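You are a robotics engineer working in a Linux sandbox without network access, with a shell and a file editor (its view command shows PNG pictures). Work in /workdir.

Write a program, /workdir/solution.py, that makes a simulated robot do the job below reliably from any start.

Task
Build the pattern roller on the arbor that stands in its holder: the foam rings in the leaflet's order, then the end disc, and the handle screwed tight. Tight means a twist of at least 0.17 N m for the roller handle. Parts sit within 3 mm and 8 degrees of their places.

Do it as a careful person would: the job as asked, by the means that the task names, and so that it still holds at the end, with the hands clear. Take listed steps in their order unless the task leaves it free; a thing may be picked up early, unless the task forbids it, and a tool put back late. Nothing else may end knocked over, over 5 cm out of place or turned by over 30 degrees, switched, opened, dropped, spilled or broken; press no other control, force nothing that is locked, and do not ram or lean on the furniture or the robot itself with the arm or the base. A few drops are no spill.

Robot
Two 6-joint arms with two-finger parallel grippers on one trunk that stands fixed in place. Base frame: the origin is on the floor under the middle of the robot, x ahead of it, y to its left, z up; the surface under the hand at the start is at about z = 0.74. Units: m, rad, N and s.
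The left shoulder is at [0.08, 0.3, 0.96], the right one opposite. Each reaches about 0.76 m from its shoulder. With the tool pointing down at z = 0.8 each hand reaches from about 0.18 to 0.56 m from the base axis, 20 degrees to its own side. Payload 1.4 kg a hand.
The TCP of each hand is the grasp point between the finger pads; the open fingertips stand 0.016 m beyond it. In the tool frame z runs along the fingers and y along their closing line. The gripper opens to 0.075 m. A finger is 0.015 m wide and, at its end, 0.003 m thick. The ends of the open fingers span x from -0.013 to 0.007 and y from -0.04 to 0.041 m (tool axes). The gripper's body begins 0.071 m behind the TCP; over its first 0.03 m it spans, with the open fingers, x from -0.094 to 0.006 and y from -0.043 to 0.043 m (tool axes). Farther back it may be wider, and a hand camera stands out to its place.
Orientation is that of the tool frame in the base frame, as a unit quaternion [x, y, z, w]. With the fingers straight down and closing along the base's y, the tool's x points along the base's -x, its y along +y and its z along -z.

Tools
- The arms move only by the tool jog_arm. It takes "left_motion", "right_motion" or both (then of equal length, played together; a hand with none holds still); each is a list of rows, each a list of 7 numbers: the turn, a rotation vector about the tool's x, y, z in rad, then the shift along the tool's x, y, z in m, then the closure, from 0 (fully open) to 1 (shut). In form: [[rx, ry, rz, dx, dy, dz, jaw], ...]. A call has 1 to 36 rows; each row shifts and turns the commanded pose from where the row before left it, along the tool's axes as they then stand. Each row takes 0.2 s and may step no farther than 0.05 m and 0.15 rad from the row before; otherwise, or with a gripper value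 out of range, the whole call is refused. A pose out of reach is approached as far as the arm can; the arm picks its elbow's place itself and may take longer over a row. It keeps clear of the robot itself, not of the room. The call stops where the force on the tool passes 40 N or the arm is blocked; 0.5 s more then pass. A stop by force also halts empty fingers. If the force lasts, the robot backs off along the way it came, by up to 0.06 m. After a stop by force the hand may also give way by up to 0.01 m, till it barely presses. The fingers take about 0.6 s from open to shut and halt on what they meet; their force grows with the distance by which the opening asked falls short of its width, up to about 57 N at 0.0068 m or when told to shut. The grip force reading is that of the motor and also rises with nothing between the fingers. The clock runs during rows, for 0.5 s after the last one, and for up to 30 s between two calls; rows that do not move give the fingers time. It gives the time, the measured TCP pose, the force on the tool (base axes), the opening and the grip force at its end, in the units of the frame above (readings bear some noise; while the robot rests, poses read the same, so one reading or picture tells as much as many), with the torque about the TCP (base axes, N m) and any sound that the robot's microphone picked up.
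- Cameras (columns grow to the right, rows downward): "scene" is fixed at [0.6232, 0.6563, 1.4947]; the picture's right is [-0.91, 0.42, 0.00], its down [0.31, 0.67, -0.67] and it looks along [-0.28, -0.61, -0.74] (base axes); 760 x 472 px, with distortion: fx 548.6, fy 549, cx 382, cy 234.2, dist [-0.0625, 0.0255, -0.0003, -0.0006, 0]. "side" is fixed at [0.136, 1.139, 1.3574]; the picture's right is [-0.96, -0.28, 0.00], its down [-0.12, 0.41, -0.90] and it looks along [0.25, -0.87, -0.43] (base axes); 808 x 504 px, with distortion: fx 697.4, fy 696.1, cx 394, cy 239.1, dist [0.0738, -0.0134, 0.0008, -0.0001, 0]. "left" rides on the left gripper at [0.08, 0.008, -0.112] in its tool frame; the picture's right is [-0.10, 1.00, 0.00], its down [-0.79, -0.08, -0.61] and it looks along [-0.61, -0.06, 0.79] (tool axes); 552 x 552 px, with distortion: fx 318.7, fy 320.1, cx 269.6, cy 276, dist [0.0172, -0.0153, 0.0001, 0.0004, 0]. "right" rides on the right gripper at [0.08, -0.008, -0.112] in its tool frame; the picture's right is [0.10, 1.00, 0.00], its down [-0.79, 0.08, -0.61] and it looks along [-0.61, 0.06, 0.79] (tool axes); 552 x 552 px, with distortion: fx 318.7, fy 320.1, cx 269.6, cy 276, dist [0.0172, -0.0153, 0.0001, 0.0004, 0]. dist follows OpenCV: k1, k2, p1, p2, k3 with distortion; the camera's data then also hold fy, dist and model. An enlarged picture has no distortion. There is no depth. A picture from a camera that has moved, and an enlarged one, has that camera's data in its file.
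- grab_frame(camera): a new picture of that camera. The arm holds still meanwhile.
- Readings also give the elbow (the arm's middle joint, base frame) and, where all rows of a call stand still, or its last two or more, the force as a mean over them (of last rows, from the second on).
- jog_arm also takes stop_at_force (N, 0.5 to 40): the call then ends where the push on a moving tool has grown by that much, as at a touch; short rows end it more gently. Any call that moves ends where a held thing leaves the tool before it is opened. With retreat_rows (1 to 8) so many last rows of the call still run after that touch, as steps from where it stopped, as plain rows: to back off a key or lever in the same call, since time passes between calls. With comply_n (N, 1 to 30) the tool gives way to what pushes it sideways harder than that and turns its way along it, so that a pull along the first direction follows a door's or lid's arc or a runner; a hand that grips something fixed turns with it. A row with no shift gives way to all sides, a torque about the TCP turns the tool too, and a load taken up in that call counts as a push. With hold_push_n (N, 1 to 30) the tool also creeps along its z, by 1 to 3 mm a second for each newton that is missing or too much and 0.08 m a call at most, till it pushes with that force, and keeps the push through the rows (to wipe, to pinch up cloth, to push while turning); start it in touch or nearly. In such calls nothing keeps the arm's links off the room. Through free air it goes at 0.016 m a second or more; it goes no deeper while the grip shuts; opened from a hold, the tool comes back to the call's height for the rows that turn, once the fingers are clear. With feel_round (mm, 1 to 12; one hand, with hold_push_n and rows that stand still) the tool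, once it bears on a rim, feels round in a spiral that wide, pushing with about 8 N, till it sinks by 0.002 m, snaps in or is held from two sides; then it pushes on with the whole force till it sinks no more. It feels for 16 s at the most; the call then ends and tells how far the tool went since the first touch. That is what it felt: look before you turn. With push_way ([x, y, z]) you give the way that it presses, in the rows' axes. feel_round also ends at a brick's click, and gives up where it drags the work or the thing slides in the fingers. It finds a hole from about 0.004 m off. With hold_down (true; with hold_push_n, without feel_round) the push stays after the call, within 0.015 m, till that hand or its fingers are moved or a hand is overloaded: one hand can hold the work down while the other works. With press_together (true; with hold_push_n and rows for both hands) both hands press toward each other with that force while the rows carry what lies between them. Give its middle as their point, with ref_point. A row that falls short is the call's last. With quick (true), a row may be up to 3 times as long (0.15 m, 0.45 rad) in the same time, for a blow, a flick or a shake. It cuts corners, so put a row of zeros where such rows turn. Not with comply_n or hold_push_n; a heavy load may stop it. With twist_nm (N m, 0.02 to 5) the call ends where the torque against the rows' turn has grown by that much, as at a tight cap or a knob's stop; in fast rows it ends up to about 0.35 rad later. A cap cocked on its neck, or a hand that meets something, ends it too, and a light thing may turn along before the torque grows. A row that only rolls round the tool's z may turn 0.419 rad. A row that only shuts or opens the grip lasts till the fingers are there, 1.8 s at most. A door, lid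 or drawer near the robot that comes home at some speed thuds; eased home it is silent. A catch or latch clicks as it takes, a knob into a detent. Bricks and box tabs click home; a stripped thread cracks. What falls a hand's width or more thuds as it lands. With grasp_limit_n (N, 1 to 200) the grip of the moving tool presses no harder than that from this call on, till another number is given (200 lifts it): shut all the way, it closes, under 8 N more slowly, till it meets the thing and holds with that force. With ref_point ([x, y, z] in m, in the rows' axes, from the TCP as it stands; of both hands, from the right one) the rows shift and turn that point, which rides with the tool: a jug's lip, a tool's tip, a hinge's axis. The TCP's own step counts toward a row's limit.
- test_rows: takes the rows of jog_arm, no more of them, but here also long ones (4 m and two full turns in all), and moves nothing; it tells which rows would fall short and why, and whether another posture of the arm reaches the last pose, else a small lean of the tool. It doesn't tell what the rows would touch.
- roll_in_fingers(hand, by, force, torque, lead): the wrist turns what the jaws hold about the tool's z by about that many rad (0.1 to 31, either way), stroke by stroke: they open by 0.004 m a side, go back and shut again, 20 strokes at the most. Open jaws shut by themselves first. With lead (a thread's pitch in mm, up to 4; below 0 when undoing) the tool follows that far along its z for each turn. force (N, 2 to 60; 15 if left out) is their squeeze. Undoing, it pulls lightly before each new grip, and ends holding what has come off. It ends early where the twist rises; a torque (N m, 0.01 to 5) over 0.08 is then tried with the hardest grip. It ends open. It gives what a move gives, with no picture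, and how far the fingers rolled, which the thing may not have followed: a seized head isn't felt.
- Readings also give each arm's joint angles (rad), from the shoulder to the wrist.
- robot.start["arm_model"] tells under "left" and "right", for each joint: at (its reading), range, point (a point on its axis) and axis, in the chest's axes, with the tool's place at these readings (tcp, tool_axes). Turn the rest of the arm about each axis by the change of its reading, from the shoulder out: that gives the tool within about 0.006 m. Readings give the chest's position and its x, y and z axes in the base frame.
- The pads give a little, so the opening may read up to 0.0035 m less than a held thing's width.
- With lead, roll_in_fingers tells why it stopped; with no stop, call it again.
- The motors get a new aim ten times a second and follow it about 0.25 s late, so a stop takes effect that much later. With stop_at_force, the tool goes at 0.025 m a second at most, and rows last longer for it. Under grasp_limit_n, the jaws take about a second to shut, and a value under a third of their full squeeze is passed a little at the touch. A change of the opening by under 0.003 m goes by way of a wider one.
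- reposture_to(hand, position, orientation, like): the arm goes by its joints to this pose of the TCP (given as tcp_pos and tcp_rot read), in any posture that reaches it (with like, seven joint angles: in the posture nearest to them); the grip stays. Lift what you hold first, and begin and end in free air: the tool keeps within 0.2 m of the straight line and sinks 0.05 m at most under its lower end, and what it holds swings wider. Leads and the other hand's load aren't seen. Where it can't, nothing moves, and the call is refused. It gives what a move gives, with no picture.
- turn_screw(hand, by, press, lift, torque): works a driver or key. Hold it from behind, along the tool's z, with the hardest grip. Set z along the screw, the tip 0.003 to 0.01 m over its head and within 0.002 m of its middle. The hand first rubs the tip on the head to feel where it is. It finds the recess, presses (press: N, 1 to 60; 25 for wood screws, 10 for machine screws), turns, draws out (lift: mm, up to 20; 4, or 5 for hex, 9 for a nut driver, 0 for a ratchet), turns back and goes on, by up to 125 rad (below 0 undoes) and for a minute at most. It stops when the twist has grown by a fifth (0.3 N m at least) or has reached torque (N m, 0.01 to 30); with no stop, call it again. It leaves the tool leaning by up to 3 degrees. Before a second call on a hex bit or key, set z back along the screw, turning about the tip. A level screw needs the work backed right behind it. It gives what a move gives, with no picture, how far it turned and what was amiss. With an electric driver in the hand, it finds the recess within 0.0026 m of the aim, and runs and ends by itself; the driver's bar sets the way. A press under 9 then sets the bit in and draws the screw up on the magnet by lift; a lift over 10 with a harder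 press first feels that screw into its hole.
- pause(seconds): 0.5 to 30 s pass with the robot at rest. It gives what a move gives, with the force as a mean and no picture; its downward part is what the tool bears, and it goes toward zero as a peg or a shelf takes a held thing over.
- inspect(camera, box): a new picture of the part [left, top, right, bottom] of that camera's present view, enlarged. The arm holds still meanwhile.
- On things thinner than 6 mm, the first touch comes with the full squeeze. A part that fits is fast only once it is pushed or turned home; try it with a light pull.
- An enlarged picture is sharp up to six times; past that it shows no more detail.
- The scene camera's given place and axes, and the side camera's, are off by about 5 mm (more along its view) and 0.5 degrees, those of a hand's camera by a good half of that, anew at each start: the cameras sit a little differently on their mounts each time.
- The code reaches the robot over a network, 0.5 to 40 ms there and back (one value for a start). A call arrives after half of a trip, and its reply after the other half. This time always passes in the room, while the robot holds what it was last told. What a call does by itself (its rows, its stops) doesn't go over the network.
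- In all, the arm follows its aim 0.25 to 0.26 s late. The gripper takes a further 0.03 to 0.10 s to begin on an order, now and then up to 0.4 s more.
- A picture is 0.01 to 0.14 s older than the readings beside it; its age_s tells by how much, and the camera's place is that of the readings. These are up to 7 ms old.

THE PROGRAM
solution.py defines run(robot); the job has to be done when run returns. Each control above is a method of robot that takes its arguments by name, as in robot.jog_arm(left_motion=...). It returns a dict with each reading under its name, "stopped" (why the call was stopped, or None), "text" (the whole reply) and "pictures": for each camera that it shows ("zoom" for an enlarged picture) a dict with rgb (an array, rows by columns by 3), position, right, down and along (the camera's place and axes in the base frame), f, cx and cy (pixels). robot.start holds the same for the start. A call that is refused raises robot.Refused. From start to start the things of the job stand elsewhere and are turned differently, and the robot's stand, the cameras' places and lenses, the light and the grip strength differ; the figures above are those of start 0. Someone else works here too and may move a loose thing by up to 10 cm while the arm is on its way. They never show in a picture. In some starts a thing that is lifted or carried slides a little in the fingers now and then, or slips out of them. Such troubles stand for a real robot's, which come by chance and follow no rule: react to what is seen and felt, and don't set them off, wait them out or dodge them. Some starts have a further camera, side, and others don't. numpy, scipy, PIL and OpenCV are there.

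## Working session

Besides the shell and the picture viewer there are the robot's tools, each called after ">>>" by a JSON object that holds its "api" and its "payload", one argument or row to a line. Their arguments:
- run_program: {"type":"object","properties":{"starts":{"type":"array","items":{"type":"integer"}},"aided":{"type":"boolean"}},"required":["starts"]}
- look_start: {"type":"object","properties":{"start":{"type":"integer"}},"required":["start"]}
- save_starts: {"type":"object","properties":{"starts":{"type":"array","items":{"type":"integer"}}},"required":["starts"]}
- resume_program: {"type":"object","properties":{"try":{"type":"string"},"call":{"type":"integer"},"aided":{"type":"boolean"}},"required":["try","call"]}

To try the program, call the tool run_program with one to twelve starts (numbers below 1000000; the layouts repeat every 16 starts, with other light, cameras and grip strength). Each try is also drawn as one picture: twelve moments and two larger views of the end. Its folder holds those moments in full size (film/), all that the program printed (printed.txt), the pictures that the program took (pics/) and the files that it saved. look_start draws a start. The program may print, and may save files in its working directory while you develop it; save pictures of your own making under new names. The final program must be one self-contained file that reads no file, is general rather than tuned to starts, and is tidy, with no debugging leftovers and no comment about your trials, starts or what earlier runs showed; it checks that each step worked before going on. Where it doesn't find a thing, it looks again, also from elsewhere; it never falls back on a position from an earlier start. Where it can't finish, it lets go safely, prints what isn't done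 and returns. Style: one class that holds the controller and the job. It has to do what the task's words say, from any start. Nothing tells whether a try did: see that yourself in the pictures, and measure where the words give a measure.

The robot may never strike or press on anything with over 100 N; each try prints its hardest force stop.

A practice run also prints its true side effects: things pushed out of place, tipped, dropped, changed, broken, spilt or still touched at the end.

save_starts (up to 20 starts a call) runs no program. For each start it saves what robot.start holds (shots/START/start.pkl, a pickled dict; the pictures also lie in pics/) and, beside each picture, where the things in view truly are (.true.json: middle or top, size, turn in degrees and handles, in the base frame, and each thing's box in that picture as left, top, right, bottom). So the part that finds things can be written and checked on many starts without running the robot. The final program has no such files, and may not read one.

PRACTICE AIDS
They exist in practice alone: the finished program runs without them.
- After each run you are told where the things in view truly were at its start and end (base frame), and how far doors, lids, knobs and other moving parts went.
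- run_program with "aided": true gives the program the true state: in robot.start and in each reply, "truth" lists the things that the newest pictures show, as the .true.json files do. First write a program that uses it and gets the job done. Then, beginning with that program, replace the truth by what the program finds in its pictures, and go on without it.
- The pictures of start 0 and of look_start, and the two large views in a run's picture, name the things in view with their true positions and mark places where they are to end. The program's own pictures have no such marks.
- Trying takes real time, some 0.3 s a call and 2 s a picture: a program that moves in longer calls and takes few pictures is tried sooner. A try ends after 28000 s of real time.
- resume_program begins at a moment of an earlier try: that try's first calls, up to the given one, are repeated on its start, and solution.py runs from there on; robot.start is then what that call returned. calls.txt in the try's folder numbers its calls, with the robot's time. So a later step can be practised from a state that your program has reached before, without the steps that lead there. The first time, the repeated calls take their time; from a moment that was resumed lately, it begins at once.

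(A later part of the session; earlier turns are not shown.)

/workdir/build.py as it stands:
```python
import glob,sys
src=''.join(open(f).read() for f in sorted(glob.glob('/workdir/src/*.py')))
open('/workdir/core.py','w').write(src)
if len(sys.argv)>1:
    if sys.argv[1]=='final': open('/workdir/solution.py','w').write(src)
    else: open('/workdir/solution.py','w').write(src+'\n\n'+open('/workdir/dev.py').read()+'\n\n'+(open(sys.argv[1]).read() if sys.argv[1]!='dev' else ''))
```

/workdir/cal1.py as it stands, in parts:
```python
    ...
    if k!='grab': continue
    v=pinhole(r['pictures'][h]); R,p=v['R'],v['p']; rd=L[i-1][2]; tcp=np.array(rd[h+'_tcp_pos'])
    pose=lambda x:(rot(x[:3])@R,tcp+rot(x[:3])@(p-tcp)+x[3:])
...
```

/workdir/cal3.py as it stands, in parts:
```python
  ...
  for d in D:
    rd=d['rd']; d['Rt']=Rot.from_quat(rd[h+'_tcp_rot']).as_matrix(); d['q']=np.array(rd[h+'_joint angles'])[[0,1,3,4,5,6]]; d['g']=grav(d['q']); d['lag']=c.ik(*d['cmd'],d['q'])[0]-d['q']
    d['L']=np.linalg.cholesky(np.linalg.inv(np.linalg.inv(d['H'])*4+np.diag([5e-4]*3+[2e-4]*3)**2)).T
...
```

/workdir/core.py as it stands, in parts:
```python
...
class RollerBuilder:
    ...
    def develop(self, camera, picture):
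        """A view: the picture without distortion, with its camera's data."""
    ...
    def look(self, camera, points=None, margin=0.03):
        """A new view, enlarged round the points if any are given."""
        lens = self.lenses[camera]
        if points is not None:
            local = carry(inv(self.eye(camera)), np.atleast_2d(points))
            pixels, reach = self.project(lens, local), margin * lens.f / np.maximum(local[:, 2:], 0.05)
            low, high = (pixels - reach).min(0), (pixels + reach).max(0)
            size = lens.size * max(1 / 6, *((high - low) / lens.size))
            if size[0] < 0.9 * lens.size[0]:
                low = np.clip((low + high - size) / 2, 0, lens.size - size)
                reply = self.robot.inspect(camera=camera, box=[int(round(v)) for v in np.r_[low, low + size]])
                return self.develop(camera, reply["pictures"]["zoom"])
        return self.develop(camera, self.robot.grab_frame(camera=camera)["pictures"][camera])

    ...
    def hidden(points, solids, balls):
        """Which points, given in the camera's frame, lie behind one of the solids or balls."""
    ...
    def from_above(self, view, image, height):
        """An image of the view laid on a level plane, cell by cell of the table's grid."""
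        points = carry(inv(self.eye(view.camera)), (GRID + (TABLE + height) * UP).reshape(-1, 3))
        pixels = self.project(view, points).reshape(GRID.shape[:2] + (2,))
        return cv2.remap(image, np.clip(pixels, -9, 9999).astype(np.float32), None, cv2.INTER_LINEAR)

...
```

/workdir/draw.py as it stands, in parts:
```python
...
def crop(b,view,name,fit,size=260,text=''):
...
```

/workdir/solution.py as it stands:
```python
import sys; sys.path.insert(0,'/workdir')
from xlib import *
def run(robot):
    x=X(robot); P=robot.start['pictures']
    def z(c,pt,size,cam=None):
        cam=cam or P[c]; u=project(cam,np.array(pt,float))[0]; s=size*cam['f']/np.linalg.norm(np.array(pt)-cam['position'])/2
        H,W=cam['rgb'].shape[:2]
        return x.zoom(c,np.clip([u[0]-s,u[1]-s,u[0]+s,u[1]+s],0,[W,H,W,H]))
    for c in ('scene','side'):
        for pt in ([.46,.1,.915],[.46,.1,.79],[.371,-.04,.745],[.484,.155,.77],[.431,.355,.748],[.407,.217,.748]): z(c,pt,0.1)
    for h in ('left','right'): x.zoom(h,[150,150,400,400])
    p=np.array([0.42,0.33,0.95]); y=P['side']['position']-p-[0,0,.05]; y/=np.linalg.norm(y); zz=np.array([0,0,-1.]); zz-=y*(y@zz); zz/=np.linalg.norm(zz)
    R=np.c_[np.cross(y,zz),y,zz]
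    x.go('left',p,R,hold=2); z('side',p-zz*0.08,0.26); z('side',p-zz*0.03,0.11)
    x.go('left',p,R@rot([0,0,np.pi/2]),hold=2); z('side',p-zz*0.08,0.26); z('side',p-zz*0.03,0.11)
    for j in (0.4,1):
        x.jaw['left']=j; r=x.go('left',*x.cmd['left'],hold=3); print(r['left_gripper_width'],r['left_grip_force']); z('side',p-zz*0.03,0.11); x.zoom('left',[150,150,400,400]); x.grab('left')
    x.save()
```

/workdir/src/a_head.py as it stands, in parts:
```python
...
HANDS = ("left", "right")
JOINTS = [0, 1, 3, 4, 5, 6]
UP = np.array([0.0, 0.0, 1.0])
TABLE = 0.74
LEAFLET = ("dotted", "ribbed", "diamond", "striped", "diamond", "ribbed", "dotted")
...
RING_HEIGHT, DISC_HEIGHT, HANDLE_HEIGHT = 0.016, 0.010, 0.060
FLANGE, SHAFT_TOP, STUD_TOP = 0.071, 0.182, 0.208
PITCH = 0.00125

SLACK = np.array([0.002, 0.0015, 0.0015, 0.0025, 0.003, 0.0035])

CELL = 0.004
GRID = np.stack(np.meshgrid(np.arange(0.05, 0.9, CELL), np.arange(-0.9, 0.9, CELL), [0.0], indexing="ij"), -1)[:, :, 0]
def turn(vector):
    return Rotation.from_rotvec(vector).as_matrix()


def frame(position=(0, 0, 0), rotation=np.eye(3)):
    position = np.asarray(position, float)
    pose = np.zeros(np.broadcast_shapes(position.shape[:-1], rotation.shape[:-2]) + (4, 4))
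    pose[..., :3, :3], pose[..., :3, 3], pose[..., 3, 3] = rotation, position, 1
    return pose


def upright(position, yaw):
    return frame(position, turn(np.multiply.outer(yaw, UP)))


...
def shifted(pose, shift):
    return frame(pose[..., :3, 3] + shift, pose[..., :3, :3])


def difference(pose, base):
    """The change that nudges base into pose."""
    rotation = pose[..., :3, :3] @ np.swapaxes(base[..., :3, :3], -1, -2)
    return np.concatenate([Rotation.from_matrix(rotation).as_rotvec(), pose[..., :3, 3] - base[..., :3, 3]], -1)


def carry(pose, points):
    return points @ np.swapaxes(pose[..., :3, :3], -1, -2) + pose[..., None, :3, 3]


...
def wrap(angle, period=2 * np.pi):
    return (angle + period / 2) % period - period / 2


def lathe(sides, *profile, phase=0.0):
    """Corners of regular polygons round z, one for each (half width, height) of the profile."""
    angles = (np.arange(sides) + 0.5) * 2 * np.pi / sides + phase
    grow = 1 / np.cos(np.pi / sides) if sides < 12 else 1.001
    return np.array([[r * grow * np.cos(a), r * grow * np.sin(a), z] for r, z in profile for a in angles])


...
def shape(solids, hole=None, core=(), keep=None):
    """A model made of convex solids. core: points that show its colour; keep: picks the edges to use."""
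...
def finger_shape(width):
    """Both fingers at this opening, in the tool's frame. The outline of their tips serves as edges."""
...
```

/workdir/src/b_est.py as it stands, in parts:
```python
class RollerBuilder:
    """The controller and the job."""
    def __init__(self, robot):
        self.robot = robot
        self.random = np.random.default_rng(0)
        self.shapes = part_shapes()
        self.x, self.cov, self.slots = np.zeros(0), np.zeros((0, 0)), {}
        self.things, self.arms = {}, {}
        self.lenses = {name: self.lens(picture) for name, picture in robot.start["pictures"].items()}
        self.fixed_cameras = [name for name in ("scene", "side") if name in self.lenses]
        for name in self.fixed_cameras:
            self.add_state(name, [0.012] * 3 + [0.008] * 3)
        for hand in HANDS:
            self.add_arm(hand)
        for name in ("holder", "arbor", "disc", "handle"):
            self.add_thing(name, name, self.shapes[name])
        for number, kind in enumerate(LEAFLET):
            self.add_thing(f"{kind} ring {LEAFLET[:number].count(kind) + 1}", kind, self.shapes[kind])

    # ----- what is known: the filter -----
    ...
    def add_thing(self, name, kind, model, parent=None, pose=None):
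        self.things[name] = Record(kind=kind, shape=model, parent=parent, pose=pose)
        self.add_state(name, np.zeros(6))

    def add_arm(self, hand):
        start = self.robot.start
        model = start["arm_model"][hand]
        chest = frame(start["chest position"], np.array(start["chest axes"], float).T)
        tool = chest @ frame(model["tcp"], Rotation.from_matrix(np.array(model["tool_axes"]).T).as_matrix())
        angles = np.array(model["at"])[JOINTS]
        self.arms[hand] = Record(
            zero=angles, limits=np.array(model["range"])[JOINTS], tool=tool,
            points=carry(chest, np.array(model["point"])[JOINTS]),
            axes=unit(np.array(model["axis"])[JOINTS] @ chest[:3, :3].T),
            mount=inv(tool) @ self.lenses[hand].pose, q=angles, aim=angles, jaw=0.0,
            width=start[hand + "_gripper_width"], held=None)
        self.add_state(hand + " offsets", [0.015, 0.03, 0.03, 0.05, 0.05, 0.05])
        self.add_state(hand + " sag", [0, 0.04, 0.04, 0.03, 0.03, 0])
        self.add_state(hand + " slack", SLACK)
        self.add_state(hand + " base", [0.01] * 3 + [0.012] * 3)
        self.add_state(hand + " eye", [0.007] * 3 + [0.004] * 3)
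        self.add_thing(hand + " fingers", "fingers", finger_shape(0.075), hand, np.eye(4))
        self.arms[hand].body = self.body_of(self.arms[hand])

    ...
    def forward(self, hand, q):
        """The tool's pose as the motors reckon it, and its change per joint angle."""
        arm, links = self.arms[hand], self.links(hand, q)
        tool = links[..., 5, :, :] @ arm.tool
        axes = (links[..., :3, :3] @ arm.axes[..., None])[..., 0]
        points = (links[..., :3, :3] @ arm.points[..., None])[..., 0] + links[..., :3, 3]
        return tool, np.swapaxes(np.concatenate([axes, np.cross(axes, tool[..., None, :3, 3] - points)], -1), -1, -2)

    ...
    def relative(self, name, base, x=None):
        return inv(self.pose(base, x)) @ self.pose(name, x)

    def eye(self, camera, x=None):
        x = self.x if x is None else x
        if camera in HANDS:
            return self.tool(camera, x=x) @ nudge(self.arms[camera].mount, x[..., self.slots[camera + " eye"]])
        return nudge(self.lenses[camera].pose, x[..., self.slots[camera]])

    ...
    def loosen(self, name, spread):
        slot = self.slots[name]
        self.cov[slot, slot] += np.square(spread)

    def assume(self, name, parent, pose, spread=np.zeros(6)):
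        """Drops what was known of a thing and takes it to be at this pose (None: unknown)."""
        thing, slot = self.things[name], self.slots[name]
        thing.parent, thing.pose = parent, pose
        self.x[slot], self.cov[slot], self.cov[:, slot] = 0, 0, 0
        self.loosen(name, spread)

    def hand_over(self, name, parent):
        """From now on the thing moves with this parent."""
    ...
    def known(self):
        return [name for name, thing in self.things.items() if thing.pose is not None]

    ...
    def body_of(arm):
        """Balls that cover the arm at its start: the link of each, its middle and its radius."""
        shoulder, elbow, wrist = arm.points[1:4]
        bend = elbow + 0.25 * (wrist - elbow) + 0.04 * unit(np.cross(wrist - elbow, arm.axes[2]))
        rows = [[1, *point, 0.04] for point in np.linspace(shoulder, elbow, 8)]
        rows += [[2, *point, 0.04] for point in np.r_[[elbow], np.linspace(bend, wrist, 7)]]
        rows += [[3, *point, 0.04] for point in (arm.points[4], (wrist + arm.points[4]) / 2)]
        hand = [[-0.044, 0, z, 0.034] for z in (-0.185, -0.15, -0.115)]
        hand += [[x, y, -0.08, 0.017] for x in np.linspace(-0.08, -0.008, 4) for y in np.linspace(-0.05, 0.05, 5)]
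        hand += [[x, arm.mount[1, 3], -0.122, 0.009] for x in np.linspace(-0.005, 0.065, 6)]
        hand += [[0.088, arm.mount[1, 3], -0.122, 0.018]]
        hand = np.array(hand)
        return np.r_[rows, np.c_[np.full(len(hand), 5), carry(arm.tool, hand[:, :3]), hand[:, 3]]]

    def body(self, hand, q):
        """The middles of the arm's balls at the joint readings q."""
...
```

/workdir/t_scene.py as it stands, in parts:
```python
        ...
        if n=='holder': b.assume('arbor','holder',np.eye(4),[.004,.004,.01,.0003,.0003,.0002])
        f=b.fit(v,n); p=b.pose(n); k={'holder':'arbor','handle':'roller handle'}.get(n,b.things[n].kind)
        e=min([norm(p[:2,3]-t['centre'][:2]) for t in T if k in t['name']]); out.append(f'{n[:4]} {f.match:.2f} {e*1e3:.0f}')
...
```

```bash
cd /workdir; df -h /workdir | tail -1; cat > src/d_move.py <<'EOF'
    # ----- moving -----

    def read(self, reply):
        """Takes in the readings of a reply. The joint angles are sharpened by the tool's place."""
        self.reply = reply
        for hand, arm in self.arms.items():
            q = np.array(reply[hand + "_joint angles"])[JOINTS]
            tool, slope = self.forward(hand, q)
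            told = frame(reply[hand + "_tcp_pos"], Rotation.from_quat(reply[hand + "_tcp_rot"]).as_matrix())
            weighted = slope.T * [0.1, 0.1, 0.1, 8, 8, 8]
            q = q + solve(weighted @ slope + np.eye(6), weighted @ difference(told, tool))
            moved = np.maximum(abs(q - arm.q) - 0.001, 0)
            kept, slot = np.exp(-moved / SLACK_TRAVEL - norm(moved)), self.slots[hand + " slack"]
            self.x[slot] *= kept
            self.cov[slot] *= kept[:, None]
            self.cov[:, slot] *= kept
            self.loosen(hand + " slack", SLACK * np.sqrt(1 - kept ** 2))
            arm.q, arm.width = q, reply[hand + "_gripper_width"]
            self.things[hand + " fingers"].shape = finger_shape(round(arm.width, 3))

    def send(self, hand, aims, jaws=None, **options):
        """Commands the tool through the poses of these joint angles. Gives the reason for a stop, or None."""
        arm = self.arms[hand]
        jaws = np.broadcast_to(arm.jaw if jaws is None else jaws, len(aims))
        for first in range(0, len(aims), 36):
            part = slice(first, first + 36)
            poses = self.forward(hand, np.vstack([arm.aim, aims[part]]))[0]
            rows = np.c_[difference(inv(poses[:-1]) @ poses[1:], np.eye(4)), jaws[part]]
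            self.read(self.robot.jog_arm(**{hand + "_motion": rows.tolist()}, **options))
            arm.aim, arm.jaw = aims[part][-1], jaws[part][-1]
            if self.reply["stopped"]:
                arm.aim = arm.q
                return self.reply["stopped"]
        return None

    def lead(self, hand, path, share=1.0):
        """Aims for a path: each joint is led by as much as its friction holds it back."""
        arm = self.arms[hand]
        lead, last, aims = arm.aim - arm.q, arm.q, []
        for q in path:
            moving = abs(q - last) > 0.0008
            lead = np.where(moving, np.sign(q - last) * np.maximum(share * arm.drag, np.minimum(
                np.sign(q - last) * lead, arm.drag)), lead)
            last = np.where(moving, q, last)
            aims.append(last + lead)
        return np.clip(aims, *arm.limits.T)

    def subdivide(self, hand, corners, shift, angle):
        """The path through these joint angles in steps no longer than given, without its first point."""
        path = []
        for start, end in zip(corners[:-1], corners[1:]):
            poses = self.forward(hand, np.linspace(start, end, 9))[0]
            steps = difference(poses[1:], poses[:-1])
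            count = 8 * max(norm(steps[:, 3:], axis=1).max() / shift, norm(steps[:, :3], axis=1).max() / angle)
            path += list(np.linspace(start, end, int(max(count, abs(end - start).max() / angle / 1.5)) + 2)[1:])
        return np.array(path)

    def travel(self, hand, corners, jaw=None, step=0.035):
        """Moves through free air along joint angles and comes to rest."""
        arm = self.arms[hand]
        path = self.subdivide(hand, [arm.q, *corners], step, 0.11)
        before = np.vstack([arm.q, path])[-2]
        path = np.vstack([path[:-1], before + 0.7 * (path[-1] - before), path[-1], path[-1], path[-1]])
        far = abs(path[-1] - arm.q).max() > 0.05
        aims, old_lead = self.lead(hand, path, 0.9 if far else 0.75), arm.aim - arm.q
        stop = self.send(hand, aims, jaw)
        if stop:
            raise RuntimeError(f"the {hand} arm was stopped: {stop}")
        lead = aims[-1] - path[-1]
        if far:
            reversed_joints = (lead * old_lead < -0.5 * arm.drag ** 2) & (abs(path[-1] - before) > 0.003)
            felt = (abs(lead - old_lead) + np.sign(lead) * (path[-1] - arm.q)) / 2
            arm.drag = np.clip(arm.drag + 0.25 * reversed_joints * (felt - arm.drag), 0.3 * DRAG, 2.5 * DRAG)
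        arm.aim = arm.q + np.where(abs(lead) > 0.7 * arm.drag, np.sign(lead) * arm.drag, lead)

    def settle(self, hand, pose, within=0.0007, jaw=None, step=0.02):
        """Brings the tool to a nearby pose and works off what friction leaves over."""
        for _ in range(4):
            q, reached = self.joints_for(hand, pose, self.arms[hand].q)
            if not reached:
                raise RuntimeError(f"a pose is out of the {hand} arm's reach")
            self.travel(hand, [q], jaw, step)
            error = difference(pose, self.tool(hand))
            if norm(error[3:]) < within and norm(error[:3]) < 12 * within:
                break

    def grip(self, hand, width, rows=3, **options):
        return self.send(hand, np.tile(self.arms[hand].aim, (rows, 1)), closure(width), **options)

    # ----- planning -----

    def joints_for(self, hand, poses, seed=None):
        """The joint readings that put the tool truly at the poses, and whether they do."""
        arm = self.arms[hand]
        low, high = np.maximum(arm.limits[:, 0] + 0.04, STRETCH), arm.limits[:, 1] - 0.04
        q = np.broadcast_to([0, 0.6, 1.4, 0.7, 1.57, 0] if seed is None else seed, poses.shape[:-2] + (6,)).copy()
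        if seed is None:
            wrist = poses[..., :3, 3] - 0.18 * poses[..., :3, 2] - arm.points[0]
            q[..., 0] = np.arctan2(wrist[..., 1], wrist[..., 0]) * arm.axes[0, 2]
        scale = np.array([0.2, 0.2, 0.2, 1, 1, 1])
        for _ in range(22):
            error = difference(poses, self.tool(hand, q)) * scale
            if abs(error).max() < 2e-5:
                break
            slope = self.forward(hand, q)[1] * scale[:, None]
            back = np.swapaxes(slope, -1, -2)
            step = solve(back @ slope + 2e-5 * np.eye(6), back @ error[..., None])[..., 0]
            q = np.clip(q + step / np.maximum(1, abs(step).max(-1, keepdims=True) / 0.4), low, high)
        return q, abs(error).max(-1) < 2e-4

    def strain(self, hand, q):
        """Grows as a joint nears its end or the arm its full stretch."""
        low, high = self.arms[hand].limits.T
        room = np.minimum(q - np.maximum(low, STRETCH), high - q)
        return (np.maximum(1 - room / [0.2, 0.2, 0.45, 0.2, 0.3, 0.2], 0) ** 2).sum(-1)

    def posts(self, skip):
        """The known things as upright cylinders: x, y, radius and the height of the top."""
        posts = [[0, 0, 0, 0]]
        for name in self.known():
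            thing, pose = self.things[name], self.pose(name)
            if name not in skip and thing.parent not in HANDS:
                for radius, top in POSTS.get(thing.kind, POSTS["ring"]):
                    lean = radius * norm(pose[:2, 2])
                    posts += [[*point[:2], radius, point[2] + lean]
                              for point in carry(pose, np.outer([1] if lean < 0.002 else [0, 0.5, 1], top * UP))]
        return np.array(posts)

    def clearance(self, hand, q, width=None, skip=()):
        """For sets of joint readings: the least gap to what is known, and to table not seen bare."""
        arm, other = self.arms[hand], HANDS[hand == "left"]
        fingers = FINGER_BALLS + [0, (arm.width if width is None else width) / 2, 0, 0]
        carried = np.r_[fingers, fingers * [1, -1, 1, 1]]
        if arm.held:
            radius, top = POSTS.get(self.things[arm.held].kind, POSTS["ring"])[0]
            rim = carry(self.relative(arm.held, hand), lathe(12, (radius - 0.004, 0.004), (radius - 0.004, top - 0.004)))
            carried = np.r_[carried, np.c_[rim, np.full(len(rim), 0.004)]]
        balls = np.concatenate([self.body(hand, q), carry(self.tool(hand, q), carried[:, :3])], -2)
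        radii = np.r_[arm.body[:, 4], carried[:, 3]]
        x, y, z = np.moveaxis(balls, -1, 0)
        gap = norm(np.maximum(abs(balls - PLATFORM[0]) - PLATFORM[1], 0), axis=-1)
        gap[..., :2] = 1
        gap = np.minimum(gap, z - TABLE + 0.1 * ("table" in skip) * (np.arange(len(radii)) >= len(arm.body)))
        for post_x, post_y, radius, top in self.posts(skip):
            beside, above = np.hypot(x - post_x, y - post_y) - radius, z - top
            gap = np.minimum(gap, np.hypot(np.maximum(beside, 0), np.maximum(above, 0)) + np.minimum(np.maximum(beside, above), 0))
        for middle, radius in zip(self.body(other, self.arms[other].q)[::3], self.arms[other].body[::3, 4]):
            gap = np.minimum(gap, norm(balls - middle, axis=-1) - radius - 0.03)
        gap = np.minimum(gap, norm(balls - self.tool(other)[:3, 3], axis=-1) - 0.06)
        cells = np.clip(((balls - GRID[0, 0])[..., :2] / CELL).astype(int), 0, np.array(self.room.shape) - 1)
        unknown = np.hypot(self.room[cells[..., 0], cells[..., 1]], np.maximum(z - TABLE - CLUTTER_HEIGHT, 0))
        return (gap - radii).min(-1), (unknown - radii).min(-1)

    def route(self, hand, goal, width=None):
        """Joint angles to pass on a clear way to the goal."""
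        arm = self.arms[hand]
        ends = np.array([arm.q, goal])
        at_ends = np.array(self.clearance(hand, ends, width))

        def shortfall(corners):
            path = self.subdivide(hand, [arm.q, *corners], 0.012, 0.08)
            from_ends = norm(path[:, None] - ends, axis=-1)
            wanted = np.minimum((at_ends[:, None] - 0.003 + 0.04 * from_ends).min(-1), [[0.035], [0.02]])
            return np.maximum(wanted - self.clearance(hand, path, width), 0).max(1) @ [1, 0.15]

        def raised(q, by):
            return np.clip(q + by * np.array([0, -0.6, 0.3, 0.1, 0, 0]), arm.limits[:, 0] + 0.05, arm.limits[:, 1] - 0.05)

        ways = [[goal]] + [[raised(q, by) for q, by in zip(ends, lifts) if by] + [goal]
                           for lifts in sorted(itertools.product((0, 0.3, 0.7, 1.2, 1.8), repeat=2), key=sum)[1:]]
        ways += [[raised(q + self.random.normal(size=6) * [0.3, 0.1, 0.05, 0.3, 0.3, 0.3], self.random.uniform(0.5, 1.6))
                  for q in ends] + [goal] for _ in range(40)]
        misses = []
        for way in ways:
            misses.append(shortfall(way))
            if misses[-1] == 0:
                break
        if min(misses) > 0.012:
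            raise RuntimeError(f"the {hand} arm has no clear way")
        return ways[int(np.argmin(misses))]

    def go(self, hand, goal, width=None):
        self.travel(hand, self.route(hand, goal, width), None if width is None else closure(width))

    def bearing(self, hand, point):
        """The direction from the arm's foot to a point."""
        away = point - self.arms[hand].points[0]
        return np.arctan2(away[..., 1], away[..., 0])

    def park(self, hand):
        """Folds the arm high and to its own side, where it hides least from the scene camera."""
        arm = self.arms[hand]
        if arm.rest is None:
            outward = np.sign(arm.points[0, 1]) * arm.axes[0, 2]
            choices = [np.array([outward * swing, lean, 1.75 - lean, 1.0, 1.57, 0])
                       for swing in (0.7, 0.3, 1.1, 1.5) for lean in (-0.2, -0.6)]
            middle = self.pose("holder")[:3, 3] if "holder" in self.known() else np.array([0.45, 0, TABLE])
            area = GRID[::8, ::8].reshape(-1, 3)
            back = inv(self.eye("scene"))
            area = carry(back, area[(norm(area - middle, axis=1) < 0.33) & (area[:, 0] > 0.2)])
            arm.rest = min(choices, key=lambda q: self.hidden(
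                area, [], np.c_[carry(back, self.body(hand, q)), arm.body[:, 4] + 0.03]).sum())
        if abs(arm.rest - arm.q).max() > 0.1:
            self.go(hand, arm.rest)

    def vantage(self, hand, target, distance, swing=0.0, slant=0.95):
        """Takes the hand's camera to where it sees the target, from about this far, this side and this high."""
        arm = self.arms[hand]
        wishes = np.array(list(itertools.product((0.8, 1, 1.25, 1.6), (-0.6, -0.3, 0, 0.3, 0.6), (-0.4, -0.2, 0, 0.2, 0.4))))
        heading, slants = self.bearing(hand, target) + swing + wishes[:, 1], slant + wishes[:, 2]
        sight = np.c_[np.cos(heading) * np.cos(slants), np.sin(heading) * np.cos(slants), -np.sin(slants)]
        rotations = attitude(heading, 1.28 - slants)
        q, reached = self.joints_for(hand, frame(target - distance * wishes[:, :1] * sight - rotations @ arm.mount[:3, 3], rotations))
        usable = reached & (np.minimum(*self.clearance(hand, q)) > 0.04)
        if "holder" not in self.known():
            usable &= self.tool(hand, q)[:, 2, 3] > TABLE + STUD_TOP + 0.07
        cost = ((wishes - [1, 0, 0]) ** 2).sum(1) + 0.3 * self.strain(hand, q)
        if usable.any():
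            self.go(hand, q[np.where(usable, cost, np.inf).argmin()])
        return usable.any()

EOF
cat > src/e_survey.py <<'EOF'
    # ----- finding the parts -----

    def loose(self):
        return [name for name in self.parts if self.things[name].parent is None]

    def missing(self):
        return [name for name in ["holder"] + self.parts if self.things[name].pose is None]

    def chart(self, view):
        """Notes where the view shows bare table, and how far each cell is from any that may be cluttered."""
        plan = self.from_above(view, cv2.GaussianBlur(view.rgb.astype(np.float32), (0, 0), 1.5) + 4, 0)
        red, green, blue = cv2.split(np.log(np.maximum(plan, 1)))
        tones = np.dstack([red - blue, red - green, green])
        near = (norm(GRID - self.pose("holder")[:3, 3], axis=-1) < 0.2) & (green > 1.5)
        if near.sum() > 2000:
            steep = np.hypot(*np.gradient(green)) > 0.07
            bare = (abs(tones - np.median(tones[near], 0)) < [0.1, 0.05, 0.75]).all(-1) & ~steep
            self.bare |= cv2.morphologyEx(bare.astype(np.uint8), cv2.MORPH_OPEN, np.ones((3, 3)))
        for x, y, radius, _ in self.posts(()):
            self.bare |= np.hypot(GRID[..., 0] - x, GRID[..., 1] - y) < radius + 0.02
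        self.room = CELL * cv2.distanceTransform(cv2.morphologyEx(self.bare, cv2.MORPH_CLOSE, np.ones((7, 7))), cv2.DIST_L2, 5)

    def scan(self, view):
        """Checks the known things in a view and looks in it for those that are lost."""
        if "holder" in self.missing():
            if not self.search(view, "holder"):
                return
            self.assume("arbor", "holder", np.eye(4), ARBOR_PLAY)
        if view.camera in HANDS and not self.arms[view.camera].held:
            self.observe(view, view.camera + " fingers")
        seen = {name: self.observe(view, name) for name in ["holder"] + self.loose() if name in self.known()}
        if any(seen.values()):
            for name in self.loose():
                if seen.get(name) is False and not self.observe(view, name):
                    self.assume(name, None, None)
            for name in self.missing():
                self.search(view, name)
            self.chart(view)

    def overview(self, camera="scene"):
        """Scans the parts with a fixed camera."""
        if "holder" in self.missing():
            self.scan(self.look(camera))
        elif self.missing():
            for corner in carry(self.pose("holder"), lathe(4, (0.15, 0))):
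                if self.missing():
                    self.scan(self.look(camera, [corner, self.pose("holder")[:3, 3] * 0.5 + corner * 0.5], 0.15))
        else:
            self.scan(self.look(camera, [self.pose(name)[:3, 3] for name in ["holder"] + self.loose()], 0.06))

    def hunt(self, wanted):
        """Looks from one place after another until the wanted things are found."""
        def done():
            return not set(wanted) & set(self.missing())

        for camera in self.fixed_cameras:
            if not done():
                for hand in HANDS:
                    self.park(hand)
                self.overview(camera)
        for spot in np.r_[[[0, 0, 0]], lathe(6, (0.18, 0)), lathe(8, (0.33, 0))]:
            if done():
                break
            spot = spot + (self.pose("holder")[:3, 3] if "holder" in self.known() else [0.5, 0, TABLE])
            hand = HANDS[int(spot[1] < 0)]
            self.park(HANDS[hand == "left"])
            if self.vantage(hand, spot, 0.3):
                self.scan(self.look(hand))
        return done()

    def survey(self):
        """Finds all parts, and learns the errors of both arms from their cameras' views of them."""
        pictures = self.robot.start["pictures"]
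        for camera in self.fixed_cameras + list(HANDS):
            self.scan(self.develop(camera, pictures[camera]))
        if not self.hunt(["holder"]):
            raise RuntimeError("the arbor in its holder was not found")
        for hand in HANDS:
            self.park(HANDS[hand == "left"])
            for distance, swing, slant in ((0.42, 0.0, 0.9), (0.33, -0.6, 0.8), (0.33, 0.6, 0.65)):
                if self.vantage(hand, self.pose("holder")[:3, 3] + 0.06 * UP, distance, swing, slant):
                    view = self.look(hand)
                    self.scan(view)
                    self.observe(view, "arbor")
        for hand in HANDS:
            self.park(hand)
        self.hunt(self.parts)

EOF
cat > src/f_job.py <<'EOF'
    # ----- picking up -----

    def grasp_poses(self, name, headings, tilts):
        """Tool poses that hold an upright part between the fingertips."""
        rotations = attitude(headings, tilts)
        outward = np.stack([np.cos(headings), np.sin(headings), 0 * headings], -1)
        corner = (self.pose(name)[:3, 3] + GRIP_HEIGHT.get(name, 0.003) * UP
                  - np.asarray(0.006 * (1 - tilts))[..., None] * outward)
        return frame(corner - rotations @ FINGER_CORNER, rotations)

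    def costs(self, hand, poses, width, skip):
        """Joint readings for the poses, and how awkward each is."""
        q, reached = self.joints_for(hand, poses)
        cost = np.full(len(q), np.inf)
        if reached.any():
            gap, unknown = self.clearance(hand, q[reached], width, skip)
            cost[reached] = (np.where(gap < 0.003, np.inf, 3 * np.maximum(1 - gap / 0.025, 0) ** 2)
                             + 3 * np.clip(1 - unknown / 0.015, 0, 2) + 2 * self.strain(hand, q[reached]))
        return q, cost

    def plan_pick(self, name):
        """The best hand, heading and tilt to take a part with, so that it can go onto the arbor as held."""
        swings, tilts = (np.radians(grid).ravel() for grid in np.meshgrid(np.arange(-100, 101, 5), TILTS, indexing="ij"))
        part, arbor, best = self.pose(name), self.pose("arbor"), Record(cost=np.inf)
        for hand in HANDS:
            headings = self.bearing(hand, part[:3, 3]) + swings
            if name == "handle":
                headings = headings - wrap(headings - yaw_of(part) - np.pi / 2, np.pi / 3)
            grasps = self.grasp_poses(name, headings, tilts)
            taking = np.maximum(*(self.costs(hand, shifted(grasps, lift * UP), OPENING.get(name, 0.068), (name, "table"))[1]
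                                  for lift in (0, HOVER))) + 0.15 * swings ** 2
            ends = self.bearing(hand, arbor[:3, 3]) + swings
            over = shifted(self.grasp_poses(name, ends, tilts), arbor[:3, 3] - part[:3, 3] + (STUD_TOP + 0.025) * UP)
            giving = self.costs(hand, over, 0.05, self.stack + ["arbor"])[1].reshape(-1, len(TILTS))
            giving = np.max([np.roll(giving, by, 0) for by in (-2, 0, 2)], 0).ravel() + 0.3 * swings ** 2
            fitting = tilts[:, None] == tilts
            if name in self.rings:
                fitting &= abs(wrap(ends - yaw_of(arbor) - headings[:, None] + yaw_of(part), np.pi / 2)) < 0.045
            total = taking + np.where(fitting, giving, np.inf).min(1) + 8 * np.maximum(tilts - 0.5, 0) ** 2
            i = total.argmin()
            if total[i] < best.cost:
                best = Record(cost=total[i], name=name, hand=hand, heading=headings[i], tilt=tilts[i])
        return best

    def watch(self, camera, name, margin=0.04):
        """A close view of a part, which updates its pose."""
        return self.observe(self.look(camera, carry(self.pose(name), self.things[name].shape.core), margin), name)

    def pick(self, plan):
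        name, hand, arm = plan.name, plan.hand, self.arms[plan.hand]

        def grasp(lift):
            return shifted(self.grasp_poses(name, plan.heading, plan.tilt), lift * UP)

        self.park(HANDS[hand == "left"])
        self.go(hand, self.joints_for(hand, grasp(HOVER))[0], OPENING.get(name, 0.068))
        for lift in (0.018, 0.0):
            if not self.watch(hand, name, 0.02):
                self.assume(name, None, None)
                raise RuntimeError(f"the {name} is not where it was")
            self.settle(hand, grasp(lift), 0.003 if lift else 0.001)
        self.grip(hand, 0, 2, grasp_limit_n=SQUEEZE)
        self.loosen(name, [0.02, 0.02, 0.06, 0.002, 0.002, 0.001])
        self.hand_over(name, hand)
        arm.held = name
        self.travel(hand, [self.joints_for(hand, shifted(self.tool(hand), HOVER * UP), arm.q)[0]], step=0.02)
        if not self.watch(hand, name, 0.02):
            raise RuntimeError(f"the {name} is not seen in the hand")

    # ----- putting on -----

    def over_arbor(self, hand, height, yaw):
        """The tool's pose that holds the part on the arbor's axis."""
        return self.pose("arbor") @ upright(np.multiply.outer(height, UP), yaw) @ self.relative(hand, self.arms[hand].held)

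    def bring(self, hand):
        name = self.arms[hand].held
        yaws = np.arange(0, 2 * np.pi, np.pi / 2 if name in self.rings else np.pi / 36)
        q, cost = self.costs(hand, self.over_arbor(hand, STUD_TOP + 0.022, yaws), None, self.stack + ["arbor"])
        i = (cost + 0.3 * q[:, 5] ** 2).argmin()
        if np.isinf(cost[i]):
            raise RuntimeError(f"the {name} can't reach the arbor as it is held")
        self.go(hand, q[i])
        return yaws[i]

    def sight(self, hand, wide=False):
        name = self.arms[hand].held
        self.loosen(name, [0.01, 0.02, 0.01, 0.0007, 0.0002, 0.0007])
        points = np.r_[carry(self.pose(name), self.things[name].shape.core),
                       carry(self.pose("arbor"), np.outer([0.06 if wide else SHAFT_TOP - 0.015], UP))]
        view = self.look(hand, points, 0.014)
        if wide:
            self.observe(view, "holder")
        return self.observe(view, name), self.observe(view, "arbor")


def run(robot):
    RollerBuilder(robot).run()
EOF
python3 - <<'EOF'
s=open('/workdir/src/a_head.py').read()
s=s.replace("""SLACK = np.array([0.002, 0.0015, 0.0015, 0.0025, 0.003, 0.0035])
""","""POSTS = {"ring": [(0.024, RING_HEIGHT)], "disc": [(0.02, DISC_HEIGHT)], "handle": [(0.014, HANDLE_HEIGHT)],
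         "holder": [(0.05, 0.007), (0.026, FLANGE)], "arbor": [(0.01, STUD_TOP)]}
ARBOR_PLAY = np.array([0.004, 0.004, 0.012, 0.0003, 0.0003, 0.0002])
CLUTTER_HEIGHT = 0.06

PLATFORM = np.array([[0.0, 0.0, 0.865], [0.185, 0.46, 0.032]])
DRAG = np.array([0.006, 0.02, 0.02, 0.02, 0.013, 0.014])
SLACK = np.array([0.002, 0.0015, 0.0015, 0.0025, 0.003, 0.0035])
SLACK_TRAVEL = np.array([0.02, 0.3, 0.3, 0.3, 0.03, 0.03])
STRETCH = np.array([-9, -9, 0.42, -9, -9, -9])
FINGER_CORNER = np.array([0.0056, 0, 0.016])
FINGER_BALLS = np.array([[x, r, z, r + 0.001] for z, back, r in (
    (0.014, -0.007, 0.002), (0.004, -0.016, 0.003), (-0.008, -0.027, 0.004), (-0.022, -0.04, 0.006),
    (-0.04, -0.056, 0.01), (-0.058, -0.08, 0.014)) for x in np.linspace(back + r, 0.006 - r, 4)])

TILTS = (10, 15, 20, 25, 30, 34, 38, 41, 44, 47, 50, 53)
GRIP_HEIGHT = {"disc": 0.002, "handle": 0.018}
OPENING = {"disc": 0.06, "handle": 0.048}
HOVER = 0.06
SQUEEZE = 15
""").replace("PITCH = 0.00125\n\n","PITCH = 0.00125\n")
s=s.replace('''def lathe(''','''def yaw_of(pose):
    return np.arctan2(pose[..., 1, 0], pose[..., 0, 0])


def attitude(heading, tilt):
    """The tool's axes with the closing line level and the fingers tilted from straight down toward the heading."""
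    return turn(np.multiply.outer(heading, UP)) @ turn(np.multiply.outer(np.pi - tilt, [0, 1, 0]))


def closure(width):
    return float(np.clip(1 - width / 0.075, 0, 1))


def lathe(''')
open('/workdir/src/a_head.py','w').write(s)
s=open('/workdir/src/b_est.py').read()
s=s.replace('''        for number, kind in enumerate(LEAFLET):
            self.add_thing(f"{kind} ring {LEAFLET[:number].count(kind) + 1}", kind, self.shapes[kind])
''','''        self.rings = [f"{kind} ring {LEAFLET[:i].count(kind) + 1}" for i, kind in enumerate(LEAFLET)]
        for name, kind in zip(self.rings, LEAFLET):
            self.add_thing(name, kind, self.shapes[kind])
        self.parts, self.stack = self.rings + ["disc", "handle"], []
        self.bare, self.room = np.zeros(GRID.shape[:2], np.uint8), np.zeros(GRID.shape[:2])
        self.reply = robot.start
''')
s=s.replace('held=None)','held=None, drag=DRAG, rest=None)')
s=s.replace("for point in (arm.points[4], (wrist + arm.points[4]) / 2)]","for point in (arm.points[4] - 0.015 * arm.tool[:3, 0], (wrist + arm.points[4]) / 2)]")
open('/workdir/src/b_est.py','w').write(s)
EOF
cat > dev.py <<'EOF'
import sys, os, pickle, time, traceback
sys.path.insert(0, '/workdir')
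import draw
np.set_printoptions(precision=1, suppress=True, linewidth=220, floatmode='fixed')
LOG = open('log.txt', 'w', buffering=1); os.makedirs('dbg', exist_ok=True); os.makedirs('snap', exist_ok=True)
T0 = time.time()
class Tap:
    def __init__(s, robot, n=0):
        s.r = robot; s.start = robot.start; s.Refused = robot.Refused; s.n = n; s.f = open('replies.pkl', 'wb'); s.truth = robot.start.get('truth')
        pickle.dump((0, 'start', None, robot.start), s.f)
    def __getattr__(s, name):
        def call(**k):
            s.n += 1
            try: r = getattr(s.r, name)(**k)
            except s.Refused as e:
                log('REFUSED', name, e); pickle.dump((s.n, name, k, str(e)), s.f); raise
            s.truth = r.get('truth', s.truth)
            pickle.dump((s.n, name, k, {**r, 'pictures': {c: {a: b for a, b in p.items() if a != 'rgb'} for c, p in r['pictures'].items()}}), s.f); s.f.flush()
            extra = [l for l in r['text'].split('\n') if not l.startswith(('t:', 'left_', 'right_', 'chest', 'left joints', 'right joints')) and 'f, cx and cy' not in l]
            if name not in ('inspect', 'grab_frame') and (extra or r['stopped']): log('TEXT', r['stopped'], extra)
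            return r
        return call
TAP = None
def log(*a): print(f'[{TAP.n if TAP else 0}]', *a, file=LOG)
def deg(a): return np.degrees(a)
def six(d): return f'{deg(d[:3])} {d[3:]*1e3}'
class Dev(RollerBuilder):
    def snap(s, tag):
        pickle.dump({k: v for k, v in s.__dict__.items() if k not in ('robot', 'shapes', 'things', 'reply')} | {'things': {n: (t.kind, t.parent, t.pose) for n, t in s.things.items()}, 'reply': {k: v for k, v in s.reply.items() if k != 'pictures'}}, open(f'snap/{TAP.n:04d}_{tag}.pkl', 'wb'))
    @classmethod
    def load(cls, robot, path):
        s = cls(Record(start=pickle.load(open('/workdir/shots/0/start.pkl', 'rb')))); d = pickle.load(open(path, 'rb'))
        for h in HANDS: d['arms'][h] = Record(**{**vars(s.arms[h]), **vars(d['arms'][h])})
        s.__dict__.update(d); s.robot = robot
        s.things = {n: Record(kind=k, parent=p, pose=T, shape=finger_shape(round(s.arms[p].width, 3)) if k == 'fingers' else s.shapes[k]) for n, (k, p, T) in s.things.items()}
        return s
    def fit(s, view, name, *a, **k):
        f = s.lastfit = super().fit(view, name, *a, **k); return f
    def observe(s, view, name, *a, **k):
        ok = super().observe(view, name, *a, **k); f = s.lastfit
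        if f is not None:
            log(f'   obs {view.camera} {name}: {ok} m{f.match:.2f} c{f.colour:.2f} o{f.odd:.1f} s{f.share:.2f}')
            if ok is False or (view.camera in HANDS and view.f > 400) or view.f > 2000:
                try: cv2.imwrite(f'dbg/{TAP.n:04d}_{view.camera[:2]}_{name.replace(" ", "")}.jpg', draw.crop(s, view, name, f, 390, f'{TAP.n} {ok}'))
                except Exception: pass
        return ok
    def search(s, view, name, *a, **k):
        ok = super().search(view, name, *a, **k)
        log('   search', view.camera, name, ok, s.pose(name)[:3, 3] * 1e3 if ok else ''); return ok
    def travel(s, hand, corners, *a, **k):
        super().travel(hand, corners, *a, **k); arm = s.arms[hand]
        log('   travel', hand, len(corners), 'err', (arm.q - corners[-1]) * 1e3, difference(s.tool(hand), s.tool(hand, corners[-1]))[3:] * 1e3, 'drag', arm.drag * 1e3)
    def state(s, hand, tag=''):
        r = s.reply; arm = s.arms[hand]
        log(tag, 'rel', six(difference(s.relative(arm.held, 'arbor'), upright([0, 0, 0], np.round(yaw_of(s.relative(arm.held, 'arbor')) / (np.pi / 2)) * np.pi / 2 if arm.held in s.rings else yaw_of(s.relative(arm.held, 'arbor'))))) if arm.held else '', 'lag', (arm.aim - arm.q) * 1e3, 'F', r.get(hand + '_mean force', r[hand + '_contact_force']), r[hand + '_ft_torque'], 'w', arm.width, r[hand + '_grip_force'])
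    def true(s, name):
        k = {'holder': 'arbor', 'handle': 'roller handle'}.get(name, s.things[name].kind); p = s.pose(name)
        c = [t for t in TAP.truth or [] if k in t['name']]
        if c:
            t = min(c, key=lambda t: norm(p[:3, 3] - t['centre'])); log('TRUE', name, t['centre'], t['yaw'], t['tilt'], t['foot_top_z'], 'est', p[:3, 3] * 1e3, '%.1f' % deg(yaw_of(p)))
def _traced(n):
    def f(s, *a, **k):
        if n in SNAP: s.snap(n)
        log('>>', n, *[(' '.join(f'{u}={v:.2f}' if isinstance(v, float) else f'{u}={v}' for u, v in vars(x).items() if not isinstance(v, np.ndarray)) if isinstance(x, Record) else x) for x in a if not isinstance(x, np.ndarray)], f't={s.reply.get("t")} real={time.time() - T0:.0f} cpu={time.process_time():.0f}')
        try: return getattr(RollerBuilder, n)(s, *a, **k)
        except RuntimeError as e: log('!!', n, e); raise
    return f
SNAP = ('pick', 'bring', 'fetch', 'mount', 'screw', 'tighten', 'recover', 'start_thread')
for _n in SNAP + ('survey', 'hunt', 'relocate', 'slide_down', 'verify', 'set_down'):
    if hasattr(RollerBuilder, _n): setattr(Dev, _n, _traced(_n))
def begin(robot, snap=None):
    global TAP
    TAP = Tap(robot, int(os.path.basename(snap)[:4]) if snap else 0)
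    return Dev.load(TAP, snap) if snap else Dev(TAP)
def run(robot):
    b = begin(robot)
    try: b.run()
    except Exception: log(traceback.format_exc()); raise
    log('END', f't={b.reply.get("t")} real={time.time() - T0:.0f} cpu={time.process_time():.0f}')
EOF
cat > x1.py <<'EOF'
def run(robot):
    b=begin(robot); b.survey()
    for n in ['holder']+b.parts: b.true(n)
    cv2.imwrite('room.png',np.clip(b.room*5000,0,255).astype(np.uint8))
    for kind in LEAFLET[:4]:
        plan=min([b.plan_pick(n) for n in b.loose() if b.things[n].kind==kind],key=lambda p:p.cost); h=plan.hand; n=plan.name; arm=b.arms[h]
        b.pick(plan); log('inhand',six(difference(b.relative(n,h),b.things[n].pose))); yaw=b.bring(h); b.sight(h,True); b.state(h,'wide'); b.true(n)
        for z in (STUD_TOP+.008,SHAFT_TOP+.004,SHAFT_TOP+.002):
            b.settle(h,b.over_arbor(h,z,yaw)); b.state(h,'moved'); b.sight(h); b.state(h,'seen ')
        for c in b.fixed_cameras: b.look(c,b.pose(n)[:3,3],0.03)
        seat=FLANGE+len(b.stack)*RING_HEIGHT; z=SHAFT_TOP+.002
        while z>seat+.003:
            z2=max(seat+.002,z-(.008 if z>.16 else .025))
            q=b.joints_for(h,b.over_arbor(h,np.linspace(z,z2,5)[1:],yaw),arm.q)[0]; s=b.send(h,b.lead(h,np.r_[q,q[-1:],q[-1:]])); z=z2; b.state(h,f'down {z*1e3:.0f}'); b.true(n)
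            if b.relative(n,'arbor')[2,3]>z+.012: break
        b.grip(h,.062); b.true(n); arm.held=None; b.assume(n,'arbor',upright(seat*UP,yaw),[.005,.005,.02,.0003,.0003,.0005]); b.stack.append(n)
        b.watch(h,n); b.true('arbor')
        b.travel(h,b.joints_for(h,shifted(b.tool(h),np.outer(np.linspace(0,1,4)[1:],(STUD_TOP+.02-z)*UP)),arm.q)[0])
EOF
python3 build.py x1.py
```

```text
/dev/vda        252G  1.6G   80G   2% /
```

>>> {"api": "run_program", "payload": {
  "starts": [0],
  "aided": true
}}

```text
start 0: the program crashed; ended at 52 s after 15 calls; force stops 0; side effects: none; picture: runs/005_start0/film.png
truly, at the start (base frame, m): dotted ring middle [0.431, 0.355, 0.748], turned 107.0 degrees; ribbed ring middle [0.311, -0.186, 0.748], turned -170.0 degrees; diamond pattern ring middle [0.407, 0.217, 0.748], turned -142.0 degrees; striped ring middle [0.604, -0.129, 0.748], turned 175.0 degrees; diamond pattern ring middle [0.356, 0.06, 0.748], turned -165.0 degrees; ribbed ring middle [0.332, 0.307, 0.748], turned 166.0 degrees; dotted ring middle [0.522, -0.01, 0.748], turned 173.0 degrees; end disc middle [0.371, -0.04, 0.745], turned -26.0 degrees; roller handle middle [0.484, 0.155, 0.77], turned 119.0 degrees; ball castor middle [0.4, -0.31, 0.759], turned 90.0 degrees; ball castor middle [0.4, -0.254, 0.759], turned 90.0 degrees; ball castor middle [0.46, -0.282, 0.759], turned 90.0 degrees; ball castor middle [0.4, -0.366, 0.759], turned 90.0 degrees; ball castor middle [0.46, -0.338, 0.759], turned 90.0 degrees; baren sole middle [0.45, -0.5, 0.784], turned -90.0 degrees; roller arbor middle [0.46, 0.1, 0.847], turned -90.0 degrees
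truly, at the end (base frame, m): dotted ring middle [0.431, 0.355, 0.748], turned 107.0 degrees; ribbed ring middle [0.311, -0.186, 0.748], turned -170.0 degrees; diamond pattern ring middle [0.407, 0.217, 0.748], turned -142.0 degrees; striped ring middle [0.604, -0.129, 0.748], turned 175.0 degrees; diamond pattern ring middle [0.356, 0.06, 0.748], turned -165.0 degrees; ribbed ring middle [0.332, 0.307, 0.748], turned 166.0 degrees; dotted ring middle [0.522, -0.01, 0.748], turned 173.0 degrees; end disc middle [0.371, -0.04, 0.745], turned -26.0 degrees; roller handle middle [0.484, 0.155, 0.77], turned 119.0 degrees; roller arbor middle [0.46, 0.1, 0.847], turned -90.0 degrees; ball castor middle [0.4, -0.254, 0.759], turned 90.0 degrees; bed rest middle [0.455, 0.44, 0.763], turned 0.0 degrees; white spacer block middle [0.455, 0.557, 0.762], turned -90.0 degrees; ball castor middle [0.46, -0.282, 0.759], turned 90.0 degrees; red clamp block middle [0.455, 0.499, 0.751], turned -90.0 degrees; ball castor middle [0.4, -0.31, 0.759], turned 90.0 degrees
Traceback (most recent call last):
  File "solution.py", line 1107, in run
    b=begin(robot); b.survey()
                    ~~~~~~~~^^
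  File "solution.py", line 1089, in f
    try: return getattr(RollerBuilder, n)(s, *a, **k)
                ~~~~~~~~~~~~~~~~~~~~~~~~~^^^^^^^^^^^^
  File "solution.py", line 922, in survey
    self.park(hand)
    ~~~~~~~~~^^^^^^
  File "solution.py", line 819, in park
    self.go(hand, arm.rest)
    ~~~~~~~^^^^^^^^^^^^^^^^
  File "solution.py", line 798, in go
    self.travel(hand, self.route(hand, goal, width), None if width is None else closure(width))
    ~~~~~~~~~~~^^^^^^^^^^^^^^^^^^^^^^^^^^^^^^^^^^^^^^^^^^^^^^^^^^^^^^^^^^^^^^^^^^^^^^^^^^^^^^^^
  File "solution.py", line 1075, in travel
    super().travel(hand, corners, *a, **k); arm = s.arms[hand]
    ~~~~~~~~~~~~~~^^^^^^^^^^^^^^^^^^^^^^^^
  File "solution.py", line 681, in travel
    stop = self.send(hand, aims, jaw)
  File "solution.py", line 644, in send
    self.read(self.robot.jog_arm(**{hand + "_motion": rows.tolist()}, **options))
              ~~~~~~~~~~~~~~~~~~^^^^^^^^^^^^^^^^^^^^^^^^^^^^^^^^^^^^^^^^^^^^^^^^
  File "solution.py", line 1038, in call
    try: r = getattr(s.r, name)(**k)
             ~~~~~~~~~~~~~~~~~~^^^^^
Refused: row 1 steps farther than a row can; nothing moved
```

```bash
cd /workdir; R=$(ls -d runs/* | tail -1); grep -v "obs .*True" $R/log.txt | cut -c1-200 | head -90
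```

```text
[0] >> survey t=0.0 real=0 cpu=1
[0]    search scene holder True [459.1 105.7 740.0]
[0]    search scene dotted ring 1 True [430.5 359.3 740.0]
[0]    search scene ribbed ring 1 True [ 309.7 -177.8  740.0]
[0]    search scene diamond ring 1 True [406.8 221.7 740.0]
[0]    search scene striped ring 1 True [ 602.4 -122.0  740.0]
[0]    search scene diamond ring 2 True [354.4  65.8 740.0]
[0]    search scene ribbed ring 2 True [331.6 312.9 740.0]
[0]    search scene dotted ring 2 True [521.5  -4.1 740.0]
[0]    search scene disc True [370.1 -33.0 740.0]
[0]    search scene handle True [483.9 158.7 740.0]
[0] >> hunt ['holder'] t=0.0 real=22 cpu=23
[1]    travel right 1 err [ 4.2 -0.8 -2.1 -5.2  3.0 10.0] [ 2.0 -0.2  1.2] drag [ 6.0 20.0 20.0 20.0 13.0 14.0]
[2]    travel left 1 err [ 0.4  7.3 20.8  6.5 -4.0  1.5] [-4.2  1.2 -8.3] drag [ 6.0 20.0 20.0 20.0 13.0 14.0]
[4]    travel left 1 err [  1.0  -8.1 -23.0   1.9  -3.2   4.9] [ 4.2 -2.1  9.8] drag [ 6.1 20.6 20.0 20.0 12.4 14.5]
[6]    travel left 1 err [-2.5 13.2 -5.4 -8.0 -0.5 -5.4] [ 2.7 -1.4 -2.3] drag [ 6.3 22.2 20.0 20.0 12.2 14.9]
[8]    travel left 1 err [-6.8  4.6 -6.5 -0.3 -4.2 -6.9] [0.3 2.3 0.9] drag [ 5.5 22.2 20.0 19.7 11.5 14.0]
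[9]    travel right 1 err [ -0.7 -12.4  18.7   5.8 -17.8 -22.8] [-5.2 -3.0 -2.5] drag [ 5.8 21.1 21.6 20.0 15.0 14.0]
[11]    travel right 1 err [ -6.0  22.1 -66.8  32.9  -9.1  19.3] [3.1 3.0 7.2] drag [ 5.8 21.1 21.6 15.6 15.0 11.2]
[13]    travel right 1 err [ 9.2  9.1 13.3 13.0 14.3 12.0] [-6.8 -1.3 -9.7] drag [ 6.8 22.4 20.5 17.5 16.6 12.5]
[15] REFUSED jog_arm row 1 steps farther than a row can; nothing moved
```

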